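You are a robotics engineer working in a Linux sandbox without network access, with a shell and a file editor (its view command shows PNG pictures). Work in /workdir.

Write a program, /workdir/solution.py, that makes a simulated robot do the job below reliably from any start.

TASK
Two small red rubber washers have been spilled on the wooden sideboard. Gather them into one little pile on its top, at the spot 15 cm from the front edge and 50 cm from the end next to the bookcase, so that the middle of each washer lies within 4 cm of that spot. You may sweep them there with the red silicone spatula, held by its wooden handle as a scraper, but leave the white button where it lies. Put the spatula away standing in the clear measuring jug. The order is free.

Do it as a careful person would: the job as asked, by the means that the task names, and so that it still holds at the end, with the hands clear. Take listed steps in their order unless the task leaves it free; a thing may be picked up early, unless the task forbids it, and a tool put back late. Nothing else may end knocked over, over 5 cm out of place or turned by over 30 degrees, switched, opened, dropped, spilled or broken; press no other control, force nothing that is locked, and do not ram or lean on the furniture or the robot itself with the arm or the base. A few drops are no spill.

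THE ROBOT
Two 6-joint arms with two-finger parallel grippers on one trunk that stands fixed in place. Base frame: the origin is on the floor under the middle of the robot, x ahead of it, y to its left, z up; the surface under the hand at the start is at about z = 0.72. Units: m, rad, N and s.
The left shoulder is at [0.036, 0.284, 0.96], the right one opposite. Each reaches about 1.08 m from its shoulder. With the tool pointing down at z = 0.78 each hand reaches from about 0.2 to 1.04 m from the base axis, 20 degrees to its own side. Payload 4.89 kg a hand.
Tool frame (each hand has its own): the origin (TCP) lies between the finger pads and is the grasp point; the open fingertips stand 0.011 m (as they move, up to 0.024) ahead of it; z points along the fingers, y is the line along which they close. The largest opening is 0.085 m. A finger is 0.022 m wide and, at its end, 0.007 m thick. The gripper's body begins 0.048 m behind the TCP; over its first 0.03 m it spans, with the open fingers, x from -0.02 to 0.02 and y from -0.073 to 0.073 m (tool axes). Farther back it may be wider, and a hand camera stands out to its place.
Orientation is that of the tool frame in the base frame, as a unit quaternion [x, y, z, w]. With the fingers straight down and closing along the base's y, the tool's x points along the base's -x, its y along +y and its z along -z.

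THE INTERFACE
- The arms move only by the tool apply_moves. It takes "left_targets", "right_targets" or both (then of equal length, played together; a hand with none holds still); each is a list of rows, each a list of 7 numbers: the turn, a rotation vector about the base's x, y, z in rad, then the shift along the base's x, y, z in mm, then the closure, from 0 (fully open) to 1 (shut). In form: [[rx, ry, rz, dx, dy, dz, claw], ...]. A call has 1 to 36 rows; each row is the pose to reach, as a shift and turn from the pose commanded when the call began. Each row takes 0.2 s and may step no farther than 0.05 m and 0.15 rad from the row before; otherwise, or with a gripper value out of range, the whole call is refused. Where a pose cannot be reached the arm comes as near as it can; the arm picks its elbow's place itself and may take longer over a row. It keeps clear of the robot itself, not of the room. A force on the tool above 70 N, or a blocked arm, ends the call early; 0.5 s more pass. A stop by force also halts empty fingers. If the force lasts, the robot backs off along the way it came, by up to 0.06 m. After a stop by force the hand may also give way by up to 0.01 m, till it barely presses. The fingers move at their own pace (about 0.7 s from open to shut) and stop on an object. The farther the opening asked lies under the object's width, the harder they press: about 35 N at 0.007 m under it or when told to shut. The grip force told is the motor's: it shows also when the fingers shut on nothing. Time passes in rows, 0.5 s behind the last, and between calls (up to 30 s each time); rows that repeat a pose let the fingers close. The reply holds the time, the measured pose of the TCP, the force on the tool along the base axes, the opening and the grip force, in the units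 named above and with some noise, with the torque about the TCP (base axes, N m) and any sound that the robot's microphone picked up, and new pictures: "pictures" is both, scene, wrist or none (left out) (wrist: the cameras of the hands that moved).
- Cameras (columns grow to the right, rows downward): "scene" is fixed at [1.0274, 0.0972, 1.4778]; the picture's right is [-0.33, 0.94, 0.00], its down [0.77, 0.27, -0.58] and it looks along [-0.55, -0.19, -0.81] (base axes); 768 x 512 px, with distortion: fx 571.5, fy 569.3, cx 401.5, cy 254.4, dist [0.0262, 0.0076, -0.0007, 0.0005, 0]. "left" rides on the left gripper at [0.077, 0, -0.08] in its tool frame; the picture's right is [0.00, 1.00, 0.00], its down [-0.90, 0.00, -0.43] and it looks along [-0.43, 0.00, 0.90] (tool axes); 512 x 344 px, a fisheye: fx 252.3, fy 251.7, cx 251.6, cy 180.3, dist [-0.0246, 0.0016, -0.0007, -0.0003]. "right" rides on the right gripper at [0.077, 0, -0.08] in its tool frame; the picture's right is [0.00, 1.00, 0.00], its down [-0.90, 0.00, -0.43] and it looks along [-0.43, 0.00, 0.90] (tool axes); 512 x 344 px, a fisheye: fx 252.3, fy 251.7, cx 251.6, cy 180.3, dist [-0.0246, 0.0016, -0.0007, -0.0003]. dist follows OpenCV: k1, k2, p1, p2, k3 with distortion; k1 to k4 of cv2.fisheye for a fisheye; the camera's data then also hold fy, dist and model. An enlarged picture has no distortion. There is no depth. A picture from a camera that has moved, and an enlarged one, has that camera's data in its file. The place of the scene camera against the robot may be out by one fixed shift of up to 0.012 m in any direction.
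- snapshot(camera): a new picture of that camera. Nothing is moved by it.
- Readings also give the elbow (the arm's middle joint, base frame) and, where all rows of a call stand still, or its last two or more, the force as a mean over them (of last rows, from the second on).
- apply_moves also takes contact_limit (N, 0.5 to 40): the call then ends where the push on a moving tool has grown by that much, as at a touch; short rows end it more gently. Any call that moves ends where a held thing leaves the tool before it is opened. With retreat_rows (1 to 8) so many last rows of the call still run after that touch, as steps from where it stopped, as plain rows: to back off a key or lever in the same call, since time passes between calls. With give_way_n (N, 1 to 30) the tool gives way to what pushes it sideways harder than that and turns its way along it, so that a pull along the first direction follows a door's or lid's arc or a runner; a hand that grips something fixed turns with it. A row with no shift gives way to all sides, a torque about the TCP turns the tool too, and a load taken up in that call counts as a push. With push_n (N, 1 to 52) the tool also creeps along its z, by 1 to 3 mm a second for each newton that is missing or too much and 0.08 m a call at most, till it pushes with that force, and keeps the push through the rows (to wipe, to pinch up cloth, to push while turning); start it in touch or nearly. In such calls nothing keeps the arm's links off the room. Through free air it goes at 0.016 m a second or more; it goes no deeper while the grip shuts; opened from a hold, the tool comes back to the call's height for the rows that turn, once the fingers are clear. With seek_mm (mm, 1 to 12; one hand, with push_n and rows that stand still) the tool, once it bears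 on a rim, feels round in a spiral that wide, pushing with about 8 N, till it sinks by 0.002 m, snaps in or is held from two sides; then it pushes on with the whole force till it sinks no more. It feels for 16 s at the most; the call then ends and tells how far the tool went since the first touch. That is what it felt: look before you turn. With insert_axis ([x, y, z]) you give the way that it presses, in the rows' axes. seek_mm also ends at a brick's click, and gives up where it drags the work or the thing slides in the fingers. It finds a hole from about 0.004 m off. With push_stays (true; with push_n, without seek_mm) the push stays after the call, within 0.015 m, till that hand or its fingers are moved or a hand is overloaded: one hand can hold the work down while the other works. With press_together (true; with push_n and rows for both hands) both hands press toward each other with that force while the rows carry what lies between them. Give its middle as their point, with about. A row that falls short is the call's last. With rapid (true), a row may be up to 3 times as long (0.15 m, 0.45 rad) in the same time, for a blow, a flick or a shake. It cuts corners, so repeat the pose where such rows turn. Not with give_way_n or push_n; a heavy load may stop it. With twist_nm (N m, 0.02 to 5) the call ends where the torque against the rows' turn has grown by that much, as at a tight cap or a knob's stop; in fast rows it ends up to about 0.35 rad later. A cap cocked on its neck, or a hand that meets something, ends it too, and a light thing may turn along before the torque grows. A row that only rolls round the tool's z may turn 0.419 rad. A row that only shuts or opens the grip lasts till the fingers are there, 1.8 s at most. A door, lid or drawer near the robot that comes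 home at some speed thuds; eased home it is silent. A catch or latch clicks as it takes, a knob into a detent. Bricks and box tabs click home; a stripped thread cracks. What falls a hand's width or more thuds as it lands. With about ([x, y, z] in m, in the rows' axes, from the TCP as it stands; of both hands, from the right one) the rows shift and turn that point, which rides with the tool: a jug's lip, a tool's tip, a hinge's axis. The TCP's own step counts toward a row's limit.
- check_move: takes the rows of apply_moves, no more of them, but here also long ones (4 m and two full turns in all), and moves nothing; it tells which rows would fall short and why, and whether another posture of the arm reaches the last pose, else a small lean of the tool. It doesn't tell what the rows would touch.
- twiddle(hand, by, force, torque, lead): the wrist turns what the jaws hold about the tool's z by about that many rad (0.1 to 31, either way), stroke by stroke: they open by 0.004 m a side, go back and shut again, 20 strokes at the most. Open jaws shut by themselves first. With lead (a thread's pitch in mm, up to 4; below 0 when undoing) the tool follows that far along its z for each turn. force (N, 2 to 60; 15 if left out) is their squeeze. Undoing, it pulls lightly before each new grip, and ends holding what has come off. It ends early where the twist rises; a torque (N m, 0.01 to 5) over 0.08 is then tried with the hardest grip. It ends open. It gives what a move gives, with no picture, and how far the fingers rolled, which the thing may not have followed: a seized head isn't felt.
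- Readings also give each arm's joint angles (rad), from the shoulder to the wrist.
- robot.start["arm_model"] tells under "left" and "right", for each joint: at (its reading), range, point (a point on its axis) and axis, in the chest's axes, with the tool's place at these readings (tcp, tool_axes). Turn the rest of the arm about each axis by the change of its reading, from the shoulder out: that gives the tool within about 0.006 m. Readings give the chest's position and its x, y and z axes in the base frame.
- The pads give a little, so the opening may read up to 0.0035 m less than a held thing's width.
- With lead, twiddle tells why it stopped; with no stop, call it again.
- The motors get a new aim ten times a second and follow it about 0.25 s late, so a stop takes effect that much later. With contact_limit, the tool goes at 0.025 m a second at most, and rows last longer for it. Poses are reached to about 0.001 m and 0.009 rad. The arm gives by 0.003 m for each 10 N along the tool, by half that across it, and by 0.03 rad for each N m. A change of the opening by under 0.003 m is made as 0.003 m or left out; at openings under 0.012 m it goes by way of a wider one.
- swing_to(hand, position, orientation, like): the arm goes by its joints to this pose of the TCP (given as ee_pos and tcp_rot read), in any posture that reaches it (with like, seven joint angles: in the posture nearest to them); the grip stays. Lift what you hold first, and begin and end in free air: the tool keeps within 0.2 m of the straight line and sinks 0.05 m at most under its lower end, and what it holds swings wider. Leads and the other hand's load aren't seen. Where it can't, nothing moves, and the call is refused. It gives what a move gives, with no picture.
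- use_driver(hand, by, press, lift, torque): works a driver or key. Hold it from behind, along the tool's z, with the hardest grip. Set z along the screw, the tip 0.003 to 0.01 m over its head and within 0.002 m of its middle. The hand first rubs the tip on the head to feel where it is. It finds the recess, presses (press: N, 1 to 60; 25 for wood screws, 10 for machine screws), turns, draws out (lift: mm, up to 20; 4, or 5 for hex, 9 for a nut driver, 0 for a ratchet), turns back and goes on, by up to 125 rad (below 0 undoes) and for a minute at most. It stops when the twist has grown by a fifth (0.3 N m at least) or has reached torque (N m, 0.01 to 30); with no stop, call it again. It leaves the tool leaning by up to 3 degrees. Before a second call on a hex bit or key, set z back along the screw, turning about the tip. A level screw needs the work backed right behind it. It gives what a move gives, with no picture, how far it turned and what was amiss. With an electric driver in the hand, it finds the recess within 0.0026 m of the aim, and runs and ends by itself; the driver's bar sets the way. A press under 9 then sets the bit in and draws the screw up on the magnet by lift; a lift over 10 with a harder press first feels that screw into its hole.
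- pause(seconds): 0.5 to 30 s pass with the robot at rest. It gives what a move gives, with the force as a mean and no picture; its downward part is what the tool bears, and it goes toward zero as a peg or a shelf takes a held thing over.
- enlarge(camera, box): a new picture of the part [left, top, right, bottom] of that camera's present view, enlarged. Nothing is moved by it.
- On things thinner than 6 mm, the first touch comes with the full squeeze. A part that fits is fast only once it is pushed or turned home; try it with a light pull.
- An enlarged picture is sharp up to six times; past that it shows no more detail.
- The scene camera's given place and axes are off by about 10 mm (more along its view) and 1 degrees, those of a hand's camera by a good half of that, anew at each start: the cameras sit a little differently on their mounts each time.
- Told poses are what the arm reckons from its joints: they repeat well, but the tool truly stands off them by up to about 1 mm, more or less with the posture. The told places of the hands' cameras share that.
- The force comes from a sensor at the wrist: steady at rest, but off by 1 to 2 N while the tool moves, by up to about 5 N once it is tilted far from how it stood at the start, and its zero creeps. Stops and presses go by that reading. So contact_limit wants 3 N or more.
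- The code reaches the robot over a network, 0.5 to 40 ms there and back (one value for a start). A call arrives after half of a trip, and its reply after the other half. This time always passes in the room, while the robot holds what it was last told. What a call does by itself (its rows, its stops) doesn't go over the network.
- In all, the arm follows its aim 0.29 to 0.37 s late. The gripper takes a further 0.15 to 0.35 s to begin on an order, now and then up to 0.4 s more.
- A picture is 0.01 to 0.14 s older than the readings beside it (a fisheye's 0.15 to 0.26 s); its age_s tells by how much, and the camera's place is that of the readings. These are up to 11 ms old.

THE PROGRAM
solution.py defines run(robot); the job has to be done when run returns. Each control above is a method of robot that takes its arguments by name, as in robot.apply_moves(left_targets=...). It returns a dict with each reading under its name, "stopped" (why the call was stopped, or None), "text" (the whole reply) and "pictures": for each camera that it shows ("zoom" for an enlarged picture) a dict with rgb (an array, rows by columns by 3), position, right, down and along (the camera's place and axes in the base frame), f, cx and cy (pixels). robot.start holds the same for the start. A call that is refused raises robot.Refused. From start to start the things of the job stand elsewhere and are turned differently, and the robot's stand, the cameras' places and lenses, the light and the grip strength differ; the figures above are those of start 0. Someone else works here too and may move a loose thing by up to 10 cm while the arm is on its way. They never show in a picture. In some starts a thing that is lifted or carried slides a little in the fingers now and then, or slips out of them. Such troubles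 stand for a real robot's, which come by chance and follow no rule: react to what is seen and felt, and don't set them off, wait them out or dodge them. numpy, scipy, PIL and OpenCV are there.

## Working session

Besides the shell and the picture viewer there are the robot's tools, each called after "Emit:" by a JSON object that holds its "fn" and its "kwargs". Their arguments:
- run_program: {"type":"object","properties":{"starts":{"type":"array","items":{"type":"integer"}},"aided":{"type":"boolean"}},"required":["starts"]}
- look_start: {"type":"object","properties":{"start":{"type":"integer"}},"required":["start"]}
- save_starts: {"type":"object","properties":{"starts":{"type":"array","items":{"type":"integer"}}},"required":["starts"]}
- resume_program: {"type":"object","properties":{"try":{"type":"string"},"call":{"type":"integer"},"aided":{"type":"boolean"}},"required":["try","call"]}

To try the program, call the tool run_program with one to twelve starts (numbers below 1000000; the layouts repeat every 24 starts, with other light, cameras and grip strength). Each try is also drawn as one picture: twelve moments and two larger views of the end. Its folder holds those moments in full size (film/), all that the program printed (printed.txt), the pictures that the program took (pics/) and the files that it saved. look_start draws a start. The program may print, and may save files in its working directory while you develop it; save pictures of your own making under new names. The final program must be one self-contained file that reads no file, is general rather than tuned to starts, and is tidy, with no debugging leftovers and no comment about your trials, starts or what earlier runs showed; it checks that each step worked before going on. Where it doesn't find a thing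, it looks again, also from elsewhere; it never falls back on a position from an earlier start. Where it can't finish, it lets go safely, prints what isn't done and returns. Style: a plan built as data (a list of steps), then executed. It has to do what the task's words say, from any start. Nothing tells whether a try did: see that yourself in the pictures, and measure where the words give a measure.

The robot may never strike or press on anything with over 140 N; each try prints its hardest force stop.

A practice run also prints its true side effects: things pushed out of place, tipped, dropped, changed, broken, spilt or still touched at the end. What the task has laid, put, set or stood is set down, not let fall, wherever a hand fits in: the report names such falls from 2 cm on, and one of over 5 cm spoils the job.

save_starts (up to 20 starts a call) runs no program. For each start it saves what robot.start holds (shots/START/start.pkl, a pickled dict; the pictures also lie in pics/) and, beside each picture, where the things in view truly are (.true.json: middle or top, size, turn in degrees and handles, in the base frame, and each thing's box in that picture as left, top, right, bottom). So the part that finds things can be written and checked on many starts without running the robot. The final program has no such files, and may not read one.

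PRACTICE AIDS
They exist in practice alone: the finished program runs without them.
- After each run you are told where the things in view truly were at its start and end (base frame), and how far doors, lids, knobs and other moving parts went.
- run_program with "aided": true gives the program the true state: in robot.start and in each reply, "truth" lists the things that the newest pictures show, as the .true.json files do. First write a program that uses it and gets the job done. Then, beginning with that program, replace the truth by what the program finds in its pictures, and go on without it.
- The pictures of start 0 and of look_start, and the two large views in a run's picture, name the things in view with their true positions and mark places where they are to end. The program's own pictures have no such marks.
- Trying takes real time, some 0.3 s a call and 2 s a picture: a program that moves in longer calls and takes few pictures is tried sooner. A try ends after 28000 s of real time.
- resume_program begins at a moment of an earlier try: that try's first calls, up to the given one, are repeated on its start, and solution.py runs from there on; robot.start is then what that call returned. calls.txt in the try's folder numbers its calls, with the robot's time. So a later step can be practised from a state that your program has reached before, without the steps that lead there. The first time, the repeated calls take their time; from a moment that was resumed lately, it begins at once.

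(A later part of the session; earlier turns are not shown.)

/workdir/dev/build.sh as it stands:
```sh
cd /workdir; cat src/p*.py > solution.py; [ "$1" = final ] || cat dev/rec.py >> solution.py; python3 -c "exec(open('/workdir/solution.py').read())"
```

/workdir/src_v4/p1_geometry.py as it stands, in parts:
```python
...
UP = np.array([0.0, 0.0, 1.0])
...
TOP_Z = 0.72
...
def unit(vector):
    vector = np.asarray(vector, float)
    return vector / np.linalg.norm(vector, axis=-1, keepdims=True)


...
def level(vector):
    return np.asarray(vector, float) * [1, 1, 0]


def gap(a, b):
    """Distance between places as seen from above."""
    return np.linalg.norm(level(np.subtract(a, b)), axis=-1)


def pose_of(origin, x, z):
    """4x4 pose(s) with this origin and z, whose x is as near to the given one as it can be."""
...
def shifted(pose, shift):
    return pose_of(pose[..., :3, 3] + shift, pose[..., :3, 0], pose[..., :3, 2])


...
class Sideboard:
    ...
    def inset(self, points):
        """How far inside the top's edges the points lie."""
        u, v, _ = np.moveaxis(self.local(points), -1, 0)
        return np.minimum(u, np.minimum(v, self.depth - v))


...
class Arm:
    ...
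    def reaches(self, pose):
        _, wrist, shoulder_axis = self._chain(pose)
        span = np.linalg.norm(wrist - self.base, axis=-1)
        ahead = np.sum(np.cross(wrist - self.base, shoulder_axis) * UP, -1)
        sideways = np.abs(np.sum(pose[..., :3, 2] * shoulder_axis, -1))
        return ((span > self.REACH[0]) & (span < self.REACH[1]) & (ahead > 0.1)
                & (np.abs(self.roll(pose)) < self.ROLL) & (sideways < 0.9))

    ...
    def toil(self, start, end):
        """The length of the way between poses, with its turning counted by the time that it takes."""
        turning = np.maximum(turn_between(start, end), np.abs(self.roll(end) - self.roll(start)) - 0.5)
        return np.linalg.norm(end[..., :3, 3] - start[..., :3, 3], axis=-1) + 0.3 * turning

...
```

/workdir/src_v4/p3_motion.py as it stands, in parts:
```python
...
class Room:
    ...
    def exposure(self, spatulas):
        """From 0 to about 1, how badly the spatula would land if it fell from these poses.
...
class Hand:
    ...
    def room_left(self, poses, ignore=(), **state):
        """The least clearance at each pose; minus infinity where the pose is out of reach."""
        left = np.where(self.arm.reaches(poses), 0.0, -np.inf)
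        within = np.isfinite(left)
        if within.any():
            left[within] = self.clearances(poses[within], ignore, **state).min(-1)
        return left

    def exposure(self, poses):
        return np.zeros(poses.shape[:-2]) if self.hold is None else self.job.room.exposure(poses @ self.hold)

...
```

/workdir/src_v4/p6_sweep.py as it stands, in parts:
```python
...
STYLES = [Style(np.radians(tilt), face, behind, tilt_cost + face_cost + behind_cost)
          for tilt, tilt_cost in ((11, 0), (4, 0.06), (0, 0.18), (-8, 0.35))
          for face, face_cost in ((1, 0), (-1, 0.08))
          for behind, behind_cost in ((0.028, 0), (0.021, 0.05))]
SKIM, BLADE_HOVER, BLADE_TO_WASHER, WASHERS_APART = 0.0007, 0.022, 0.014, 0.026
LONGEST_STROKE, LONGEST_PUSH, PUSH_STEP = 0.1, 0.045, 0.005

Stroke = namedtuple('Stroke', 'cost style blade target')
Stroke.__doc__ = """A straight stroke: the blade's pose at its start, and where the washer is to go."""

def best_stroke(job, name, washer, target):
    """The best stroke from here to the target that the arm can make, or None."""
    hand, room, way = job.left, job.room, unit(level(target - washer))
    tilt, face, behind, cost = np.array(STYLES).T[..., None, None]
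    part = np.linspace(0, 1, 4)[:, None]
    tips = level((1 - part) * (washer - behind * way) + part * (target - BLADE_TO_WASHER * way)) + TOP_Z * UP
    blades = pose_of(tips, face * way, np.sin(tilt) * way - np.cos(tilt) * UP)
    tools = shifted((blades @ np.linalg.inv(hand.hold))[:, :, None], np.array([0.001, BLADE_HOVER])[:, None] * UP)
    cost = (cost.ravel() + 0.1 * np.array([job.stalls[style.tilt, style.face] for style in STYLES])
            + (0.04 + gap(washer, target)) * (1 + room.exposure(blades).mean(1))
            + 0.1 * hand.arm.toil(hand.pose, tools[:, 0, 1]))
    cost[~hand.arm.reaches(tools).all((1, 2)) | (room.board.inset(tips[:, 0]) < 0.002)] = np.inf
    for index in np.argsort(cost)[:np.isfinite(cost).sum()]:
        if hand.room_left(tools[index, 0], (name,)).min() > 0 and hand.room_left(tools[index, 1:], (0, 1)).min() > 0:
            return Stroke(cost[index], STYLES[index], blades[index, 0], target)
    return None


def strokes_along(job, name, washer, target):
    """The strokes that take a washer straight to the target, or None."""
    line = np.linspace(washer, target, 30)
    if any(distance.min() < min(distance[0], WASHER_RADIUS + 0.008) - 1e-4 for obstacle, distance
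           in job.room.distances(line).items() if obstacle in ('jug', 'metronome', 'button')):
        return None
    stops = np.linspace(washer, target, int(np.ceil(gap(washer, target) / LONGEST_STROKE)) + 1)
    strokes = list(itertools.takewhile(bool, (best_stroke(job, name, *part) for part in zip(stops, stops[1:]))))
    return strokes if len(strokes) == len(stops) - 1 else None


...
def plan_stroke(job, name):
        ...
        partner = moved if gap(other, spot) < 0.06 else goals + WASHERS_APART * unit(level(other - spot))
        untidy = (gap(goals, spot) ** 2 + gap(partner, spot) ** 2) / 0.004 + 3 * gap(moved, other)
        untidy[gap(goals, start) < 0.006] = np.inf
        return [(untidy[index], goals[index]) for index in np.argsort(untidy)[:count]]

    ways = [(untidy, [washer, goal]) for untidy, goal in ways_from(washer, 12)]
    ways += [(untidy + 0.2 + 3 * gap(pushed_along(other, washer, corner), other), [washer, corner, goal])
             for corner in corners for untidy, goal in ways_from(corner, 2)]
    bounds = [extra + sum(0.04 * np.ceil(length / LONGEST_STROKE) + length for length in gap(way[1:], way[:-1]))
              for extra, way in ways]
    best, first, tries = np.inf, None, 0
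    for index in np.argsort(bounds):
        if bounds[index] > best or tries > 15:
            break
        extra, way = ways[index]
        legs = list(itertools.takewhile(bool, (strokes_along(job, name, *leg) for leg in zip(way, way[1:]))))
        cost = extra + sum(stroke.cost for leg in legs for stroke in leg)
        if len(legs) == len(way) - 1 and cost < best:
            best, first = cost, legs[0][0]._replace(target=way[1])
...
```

```bash
cd /workdir; cat dev/ed.py; python3 - <<'E'
p='/workdir/src/p6_sweep.py'; s=open(p).read()
old=s[s.index('def best_stroke'):s.index('def strokes_along')]
new='''def blade_paths(room, washer, target):
    """For each style: the blade's poses along a stroke, and its cost, which is high where they are exposed."""
    washer, target = washer[..., None, None, :], target[..., None, None, :]
    way, length = unit(level(target - washer)), gap(target, washer)[..., 0]
    tilt, face, behind, cost = np.array(STYLES).T[..., None, None]
    part = np.linspace(0, 1, 4)[:, None]
    tips = level((1 - part) * (washer - behind * way) + part * (target - BLADE_TO_WASHER * way)) + TOP_Z * UP
    blades = pose_of(tips, face * way, np.sin(tilt) * way - np.cos(tilt) * UP)
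    exposed = 1 + EXPOSURE_WEIGHT * room.exposure(blades).mean(-1)
    return blades, (1 + length / LONGEST_STROKE) / 2 * (cost.ravel() + 0.06 * exposed) + length * exposed


def best_stroke(job, name, washer, target):
    """The best stroke from here to the target that the arm can make, or None."""
    hand = job.left
    blades, cost = blade_paths(job.room, washer, target)
    tools = shifted((blades @ np.linalg.inv(hand.hold))[:, :, None], np.array([0.001, BLADE_HOVER])[:, None] * UP)
    cost += 0.1 * hand.arm.toil(hand.pose, tools[:, 0, 1])
    cost += 0.15 * np.array([job.stalls[style.tilt, style.face] for style in STYLES])
    cost[~hand.arm.reaches(tools).all((1, 2)) | (job.room.board.inset(blades[:, 0, :3, 3]) < 0.002)] = np.inf
    for index in np.argsort(cost)[:np.isfinite(cost).sum()]:
        if hand.room_left(tools[index, 0], (name,)).min() > 0 and hand.room_left(tools[index, 1:], (0, 1)).min() > 0:
            return Stroke(cost[index], STYLES[index], blades[index, 0], target)
    return None


'''
s=s.replace(old,new)
s=s.replace('''LONGEST_STROKE, LONGEST_PUSH, PUSH_STEP = 0.1, 0.045, 0.005
''','''LONGEST_STROKE, LONGEST_PUSH, PUSH_STEP = 0.1, 0.045, 0.005
EXPOSURE_WEIGHT = 8
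''')
s=s.replace('''    bounds = [extra + sum(0.04 * np.ceil(length / LONGEST_STROKE) + length for length in gap(way[1:], way[:-1]))
              for extra, way in ways]
''','''    bounds = [extra + blade_paths(room, np.array(way[:-1]), np.array(way[1:]))[1].min(-1).sum() for extra, way in ways]
''')
s=s.replace("((11, 0), (4, 0.06), (0, 0.18), (-8, 0.35))","((11, 0), (4, 0.08), (-6, 0.3))")
open(p,'w').write(s)
E
export OMP_NUM_THREADS=1; (python3 dev/mock.py $(seq 0 11) > /tmp/m1a.txt &  python3 dev/mock.py $(seq 12 23) > /tmp/m1b.txt; wait); cat /tmp/m1a.txt /tmp/m1b.txt | sed 's/|.*L0.22[0-9]/|/' | cut -c1-220
```

```text
import re
def sub(path, old, new, count=1):
    s=open(path).read(); assert s.count(old)>=1,(path,old[:60]); open(path,'w').write(s.replace(old,new,count))
def between(path, a, b, new):
    s=open(path).read(); i=s.index(a); j=s.index(b,i) if b else len(s); open(path,'w').write(s[:i]+new+s[j:])
0 170s hold 82 risk 4 trav2.9 travJ0.8 cpu 15| -6b 11f jug | [10, 14] 
1 172s hold 91 risk 4 trav3.1 cpu 6| 11f 11f jug | [26, 10] 
2 185s hold 108 risk 8 trav7.1 cpu 3| 11f 11f jug | [18, 10] 
3 209s hold 145 risk 8 trav5.1 swee1.1 travJ1.8 cpu 4| 11f -6f 11f 11f jug | [14, 14] 
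4 174s hold 96 risk 9 trav5.7 swee1.3 travJ2.4 cpu 3| 11f -6b jug | [14, 10] 
5 213s hold 148 risk 6 trav3.9 travJ2.0 cpu 4| 11f 11b -6f 11f jug | [9, 17] 
6 152s hold 85 risk 8 trav5.9 travJ1.9 cpu 5| -6b 11f jug | [14, 10] 
7 159s hold 80 risk 2 trav1.6 cpu 4| -6b -6b jug | [21, 13] 
8 158s hold 83 risk 4 trav2.2 swee0.9 cpu 3| 11f -6b jug | [16, 9] 
9 165s hold 86 risk 5 trav3.2 travJ1.8 cpu 3| -6b 11f jug | [15, 14] 
10 160s hold 81 risk 7 trav3.4 travJ3.3 cpu 2| -6b 11f jug | [8, 20] 
11 160s hold 81 risk 7 trav5.8 cpu 2| 11f 11f jug | [11, 14] 
12 149s hold 83 risk 7 trav2.6 swee4.1 cpu 3| 11f 11b jug | [8, 18] 
13 204s hold 136 risk 6 trav4.4 travJ1.2 cpu 4| -6b -6f 11f 11f jug | [23, 11] 
14 174s hold 107 risk 6 trav1.0 swee4.0 cpu 5| 11f 11f 11b jug | [10, 15] 
15 197s hold 128 risk 3 trav1.7 cpu 4| -6b 11f 11b 11f jug | [17, 11] 
16 146s hold 80 risk 5 trav4.4 cpu 2| -6b 11f jug | [6, 19] 
17 154s hold 90 risk 6 trav4.0 travJ1.7 cpu 3| -6b 11f jug | [16, 15] 
18 193s hold 114 risk 1  cpu 2| 11f 11b 11b jug | [21, 10] 
19 163s hold 96 risk 8 trav4.1 travJ3.7 cpu 2| -6b 11f jug | [10, 14] 
20 171s hold 94 risk 6 trav3.9 travJ1.5 cpu 2| -6b 11f jug | [4, 20] 
21 181s hold 115 risk 4 trav2.4 swee0.7 cpu 3| 11f 11f -6f jug | [15, 24] 
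22 223s hold 145 risk 14 trav5.3 swee7.0 travJ1.5 cpu 5| -6b -6f* -6f -6f jug | [15, 9] 
23 193s hold 130 risk 13 trav7.2 swee1.2 travJ4.1 cpu 4| -6b 11f* 11f 11f jug | [10, 18] 
```

```bash
cd /workdir; cat dev/slips.py | cut -c1-260; ls runs/029 | head -20
```

```text
"""slips.py RUNS: pose at each slip and where the spatula ended"""
exec(open('/workdir/dev/lib.py').read())
np.set_printoptions(legacy='1.25',suppress=True,linewidth=200)
for run in sys.argv[1:]:
    log=pickle.load(open(f'/workdir/runs/{run}/log.pkl','rb')); T=true_board(int(run.split('start')[1])); d={}; hold=0; ev=[]
    for i,(n,k,r) in enumerate(log):
        prev=dict(d); d.update(r)
        if n!='apply_moves': continue
        h='left' if 'left_targets' in k else 'right'; H=r['state']['holds'][HANDS.index(h)]
        if H is None: continue
        hold+=d['clock']-prev['clock']
        if d[h+'_grip_width']<.01:
            S=tp(d,h)@H; nxt=next((t for _,_,q in log[i+1:] for t in q.get('truth') or [] if t['name']=='silicone spatula'),None)
            ev.append('  %d %s t%.0f held%.0f tip%s axis%s -> %s yaw %s'%(i,'>'.join(x[:9] for x in r['stack'] if x!='move'),d['clock'],hold,(1000*T.local(S[:3,3])).round().astype(int),(T.axes@S[:3,2]).round(2),nxt and (1000*T.local(nxt['centre'])).round().ast
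    print(run,'hold %.0f'%hold); print('\n'.join(ev)) if ev else None
18-  -> try deep grip with handle overhanging front edge by 6 cm, shovel tilt.
19:- runs/008: deep grip (handle overhang 6.5cm, TCP 5mm behind axis) slip torque ~.6Nm. Shovel tilt 15/clear 2mm and 28/1mm pushed well; 15/1mm once dug in (21N, self-locking) -> guard pushes with contact_limit.
20-  If a pose falls short, chunked rows from measured pose get refused -> check reach beforehand.
21-- runs/009 (85mm guarded pushes, dev/exp_push.py): all tilt/clearance combos move washer; upright or clear>=1.4 -> jams/pivots 1-5deg; tilt 8/0.7mm & 16/1.0mm: ~no pivot, but sometimes washer overshoots 10-20mm. Back-face shovel runs out of reach (tool tilt 46deg along u). Sim slow: ~430 s sim+90 pics = up to 19 min real.
22-## Design decided
--
34-- sh dev/build.sh [final] builds solution.py (with recorder unless 'final'). mock OK on all layouts (10 needs blade pinch)
35:- runs/011 (aided, full program v1): 0: swept ok, jug not confirmed at hover, put_down no way; 10: blade pinch misses; 13: 4 slips, metronome catch slid 40mm, spatula on floor
36-- catch check: dump only changes (truth is long!)
37:- 13: slips are chance events (also 3deg pivots); catch was hit by the toppling spatula (call 87). Aim: short holding time, low, over the top, look without moving, cheap planning. dev/inhand.py RUN
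38-- spatula can rest rolled by 8deg (and stays so in the grip). Blade pinch rides over thin edges (closes to 26mm) -> drop blade pinches, use yaw-twisted handle grips
39-- layout 10: right arm, L .115-.125, angle +-120, twist -20..-30 has 27mm room. TODO: twist grips; jug check from above; put_down fallback; look without moving; low carries
40-- PLAN v2: between() about the blade's tip; lazy dijkstra route; find_hold fixed length (touch updates it)+roll; sweep = hover, look, touch, push in pieces w/ look, no look_at unless unseen; put_down pitched 5deg; jug = water outline too
--
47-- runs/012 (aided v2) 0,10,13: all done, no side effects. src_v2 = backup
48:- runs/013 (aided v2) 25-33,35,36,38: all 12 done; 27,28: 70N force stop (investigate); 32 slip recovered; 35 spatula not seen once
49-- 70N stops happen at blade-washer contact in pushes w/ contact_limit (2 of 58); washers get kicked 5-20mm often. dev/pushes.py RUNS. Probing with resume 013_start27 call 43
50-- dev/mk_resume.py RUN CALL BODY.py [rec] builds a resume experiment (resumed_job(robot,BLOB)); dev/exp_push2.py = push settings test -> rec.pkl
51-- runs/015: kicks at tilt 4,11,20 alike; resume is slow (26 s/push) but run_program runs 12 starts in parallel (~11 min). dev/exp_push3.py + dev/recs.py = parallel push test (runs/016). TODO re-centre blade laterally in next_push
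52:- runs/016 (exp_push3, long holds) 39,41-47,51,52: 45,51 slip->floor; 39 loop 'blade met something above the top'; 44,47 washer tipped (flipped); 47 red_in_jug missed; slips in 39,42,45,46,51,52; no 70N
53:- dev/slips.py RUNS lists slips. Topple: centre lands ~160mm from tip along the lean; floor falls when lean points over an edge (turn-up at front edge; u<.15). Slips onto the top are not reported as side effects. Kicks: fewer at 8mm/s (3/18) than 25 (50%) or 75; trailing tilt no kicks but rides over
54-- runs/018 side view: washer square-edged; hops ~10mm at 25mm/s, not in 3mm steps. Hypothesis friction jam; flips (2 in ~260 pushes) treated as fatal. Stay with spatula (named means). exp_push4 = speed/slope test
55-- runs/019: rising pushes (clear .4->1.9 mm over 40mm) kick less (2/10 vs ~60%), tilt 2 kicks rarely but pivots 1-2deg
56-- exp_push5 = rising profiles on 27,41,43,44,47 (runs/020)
--
--
74-- v4 = v3 + tilt 11/.7/25mm/s/45mm pushes. aided batch 65-76 (runs/029)
75:- runs/029 (UNAIDED v4 + recorder) 65-76: 11/12; 71 spatula on floor after 2nd slip; slips recovered in 67,69,70,75(x4). Use starts >=77
76:- 71: slip during a +v push (lean toward front edge). TODO weight exposure much higher in strokes (neg. tilt is safe for +v), cut exposed timels: cannot access 'runs/029': No such file or directory
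```

```bash
cd /workdir; ls runs | grep -E "^(029|023)" | tr '\n' ' '; OMP_NUM_THREADS=1 python3 dev/slips.py $(ls runs | grep -E "^(029|023|016)") 2>&1 | grep -v "hold [0-9]*$" | cut -c1-170
```

```text
023_start53 023_start54 023_start55 023_start56 023_start57 023_start58 023_start59 023_start60 023_start61 023_start62 023_start63 023_start64 029_start65 029_start66 029_start67 029_start68 029_start69 029_start70 029_start71 029_start72 029_start73 029_start74 029_start75 029_start76   24 take_spat>pick_up t49 held1 tip[618 262  42] axis[0.03 1.   0.  ] -> [615 124   7] yaw -88
  38 take_spat>lay_down>travel t76 held4 tip[626 181  41] axis[-0.  1. -0.] -> [624  44   6] yaw -91
  281 stand_in_ t384 held295 tip[848 260  80] axis[ 0.12  0.32 -0.94] -> [755 116   8] yaw -113
  307 take_spat>pick_up t428 held304 tip[699 180  42] axis[-0.  1.  0.] -> [699  42   7] yaw -90
  188 stand_in_>travel t412 held330 tip[696 187  85] axis[ 0.06  0.18 -0.98] -> [768 113   7] yaw -163
  200 take_spat>lay_down>travel t433 held334 tip[646 184  42] axis[-0.1  1.   0. ] -> [691  56   7] yaw -114
  38 experimen>travel t76 held15 tip[622 169  42] axis[-0.15  0.47 -0.87] -> [ 699   15 -713] yaw -55
  45 experimen t100 held27 tip[436  98   1] axis[ 0.17  0.08 -0.98] -> [295  26   7] yaw -37
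  190 sweep>travel t392 held317 tip[131  80  23] axis[ 0.19  0.03 -0.98] -> [-758 -687 -673] yaw 111
  25 take_spat>lay_down>travel t54 held5 tip[566 195  42] axis[-0.15  0.99  0.01] -> [604  92   6] yaw -115
  41 take_spat>pick_up t92 held18 tip[550 185  42] axis[0.01 1.   0.  ] -> [550  50   6] yaw -90
  55 sweep>travel t124 held26 tip[474 235  23] axis[ 0.02  0.11 -0.99] -> [406  98   9] yaw -62
  38 sweep>travel t75 held12 tip[539 173  39] axis[ 0.02  0.97 -0.25] -> [565  37   7] yaw -88
  25 take_spat>lay_down>travel t53 held3 tip[778 180  42] axis[-0.  1.  0.] -> None yaw None
  37 take_spat>pick_up t72 held11 tip[657 171  43] axis[-0.31  0.95  0.  ] -> None yaw None
  24 take_spat>pick_up t51 held1 tip[684 198  42] axis[ 0.81 -0.59  0.  ] -> None yaw None
  39 sweep>travel t76 held16 tip[524 214  36] axis[-0.03  0.91 -0.42] -> None yaw None
  63 sweep t121 held41 tip[519 132  18] axis[-0.02  0.06 -1.  ] -> None yaw None
  44 sweep t92 held32 tip[434 121   1] axis[ 0.17  0.08 -0.98] -> None yaw None
  57 take_spat>lay_down>travel t121 held41 tip[389 106  42] axis[-0.92  0.39  0.  ] -> None yaw None
  87 sweep t174 held63 tip[448 128   1] axis[ 0.17  0.08 -0.98] -> None yaw None
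  113 take_spat>pick_up t224 held80 tip[547 184  41] axis[ 0.01  1.   -0.  ] -> None yaw None
```

```bash
cd /workdir; sh dev/build.sh; cat dev/pushes.py | cut -c1-240
```

```text
"""pushes.py RUNS: one line per push"""
exec(open('/workdir/dev/lib.py').read())
np.set_printoptions(legacy='1.25',suppress=True,linewidth=200)
for run in sys.argv[1:]:
    log=pickle.load(open(f'/workdir/runs/{run}/log.pkl','rb')); T=true_board(int(run.split('start')[1])); d={}; W=None; out=[]
    def wash(i):
        for j in range(i,min(i+3,len(log))):
            w=[np.array(t['centre']) for t in log[j][2].get('truth') or [] if t['name']=='tap washer']
            if len(w)==2: return w
        return []
    for i,(n,k,r) in enumerate(log):
        prev=dict(d); d.update(r)
        w=[np.array(t['centre']) for t in r.get('truth') or [] if t['name']=='tap washer']
        if n=='apply_moves' and k.get('contact_limit')==4:
            H=r['state']['holds'][0]; A=tp(prev,'left')@H; B=tp(d,'left')@H; way=unit(level(np.array(k['left_targets'][-1][3:6])))
            first='set_blade_down' in log[i-1][2]['stack']
            w0=min(W,key=lambda w:gap(w,A[:3,3]+.02*way)); ws=wash(i+1); w1=min(ws,key=lambda w:gap(w,B[:3,3]+.014*way)) if ws else w0*np.nan
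            f=lambda w,P:'%3.0f/%3.0f'%(1000*(w-P[:3,3])@way,1000*np.cross(way,w-P[:3,3])[2])
            print(run[9:],i,'F' if first else ' ','tilt%3.0f'%np.degrees(np.arcsin(A[:3,2]@way)),'fb'[int(A[:3,0]@way<0)],'len%3.0f'%(1000*gap(A[:3,3],B[:3,3])),'before',f(w0,A),'after',f(w1,B),'F',np.round(np.subtract(d['left_force'],prev[
        if len(w)==2: W=w
```

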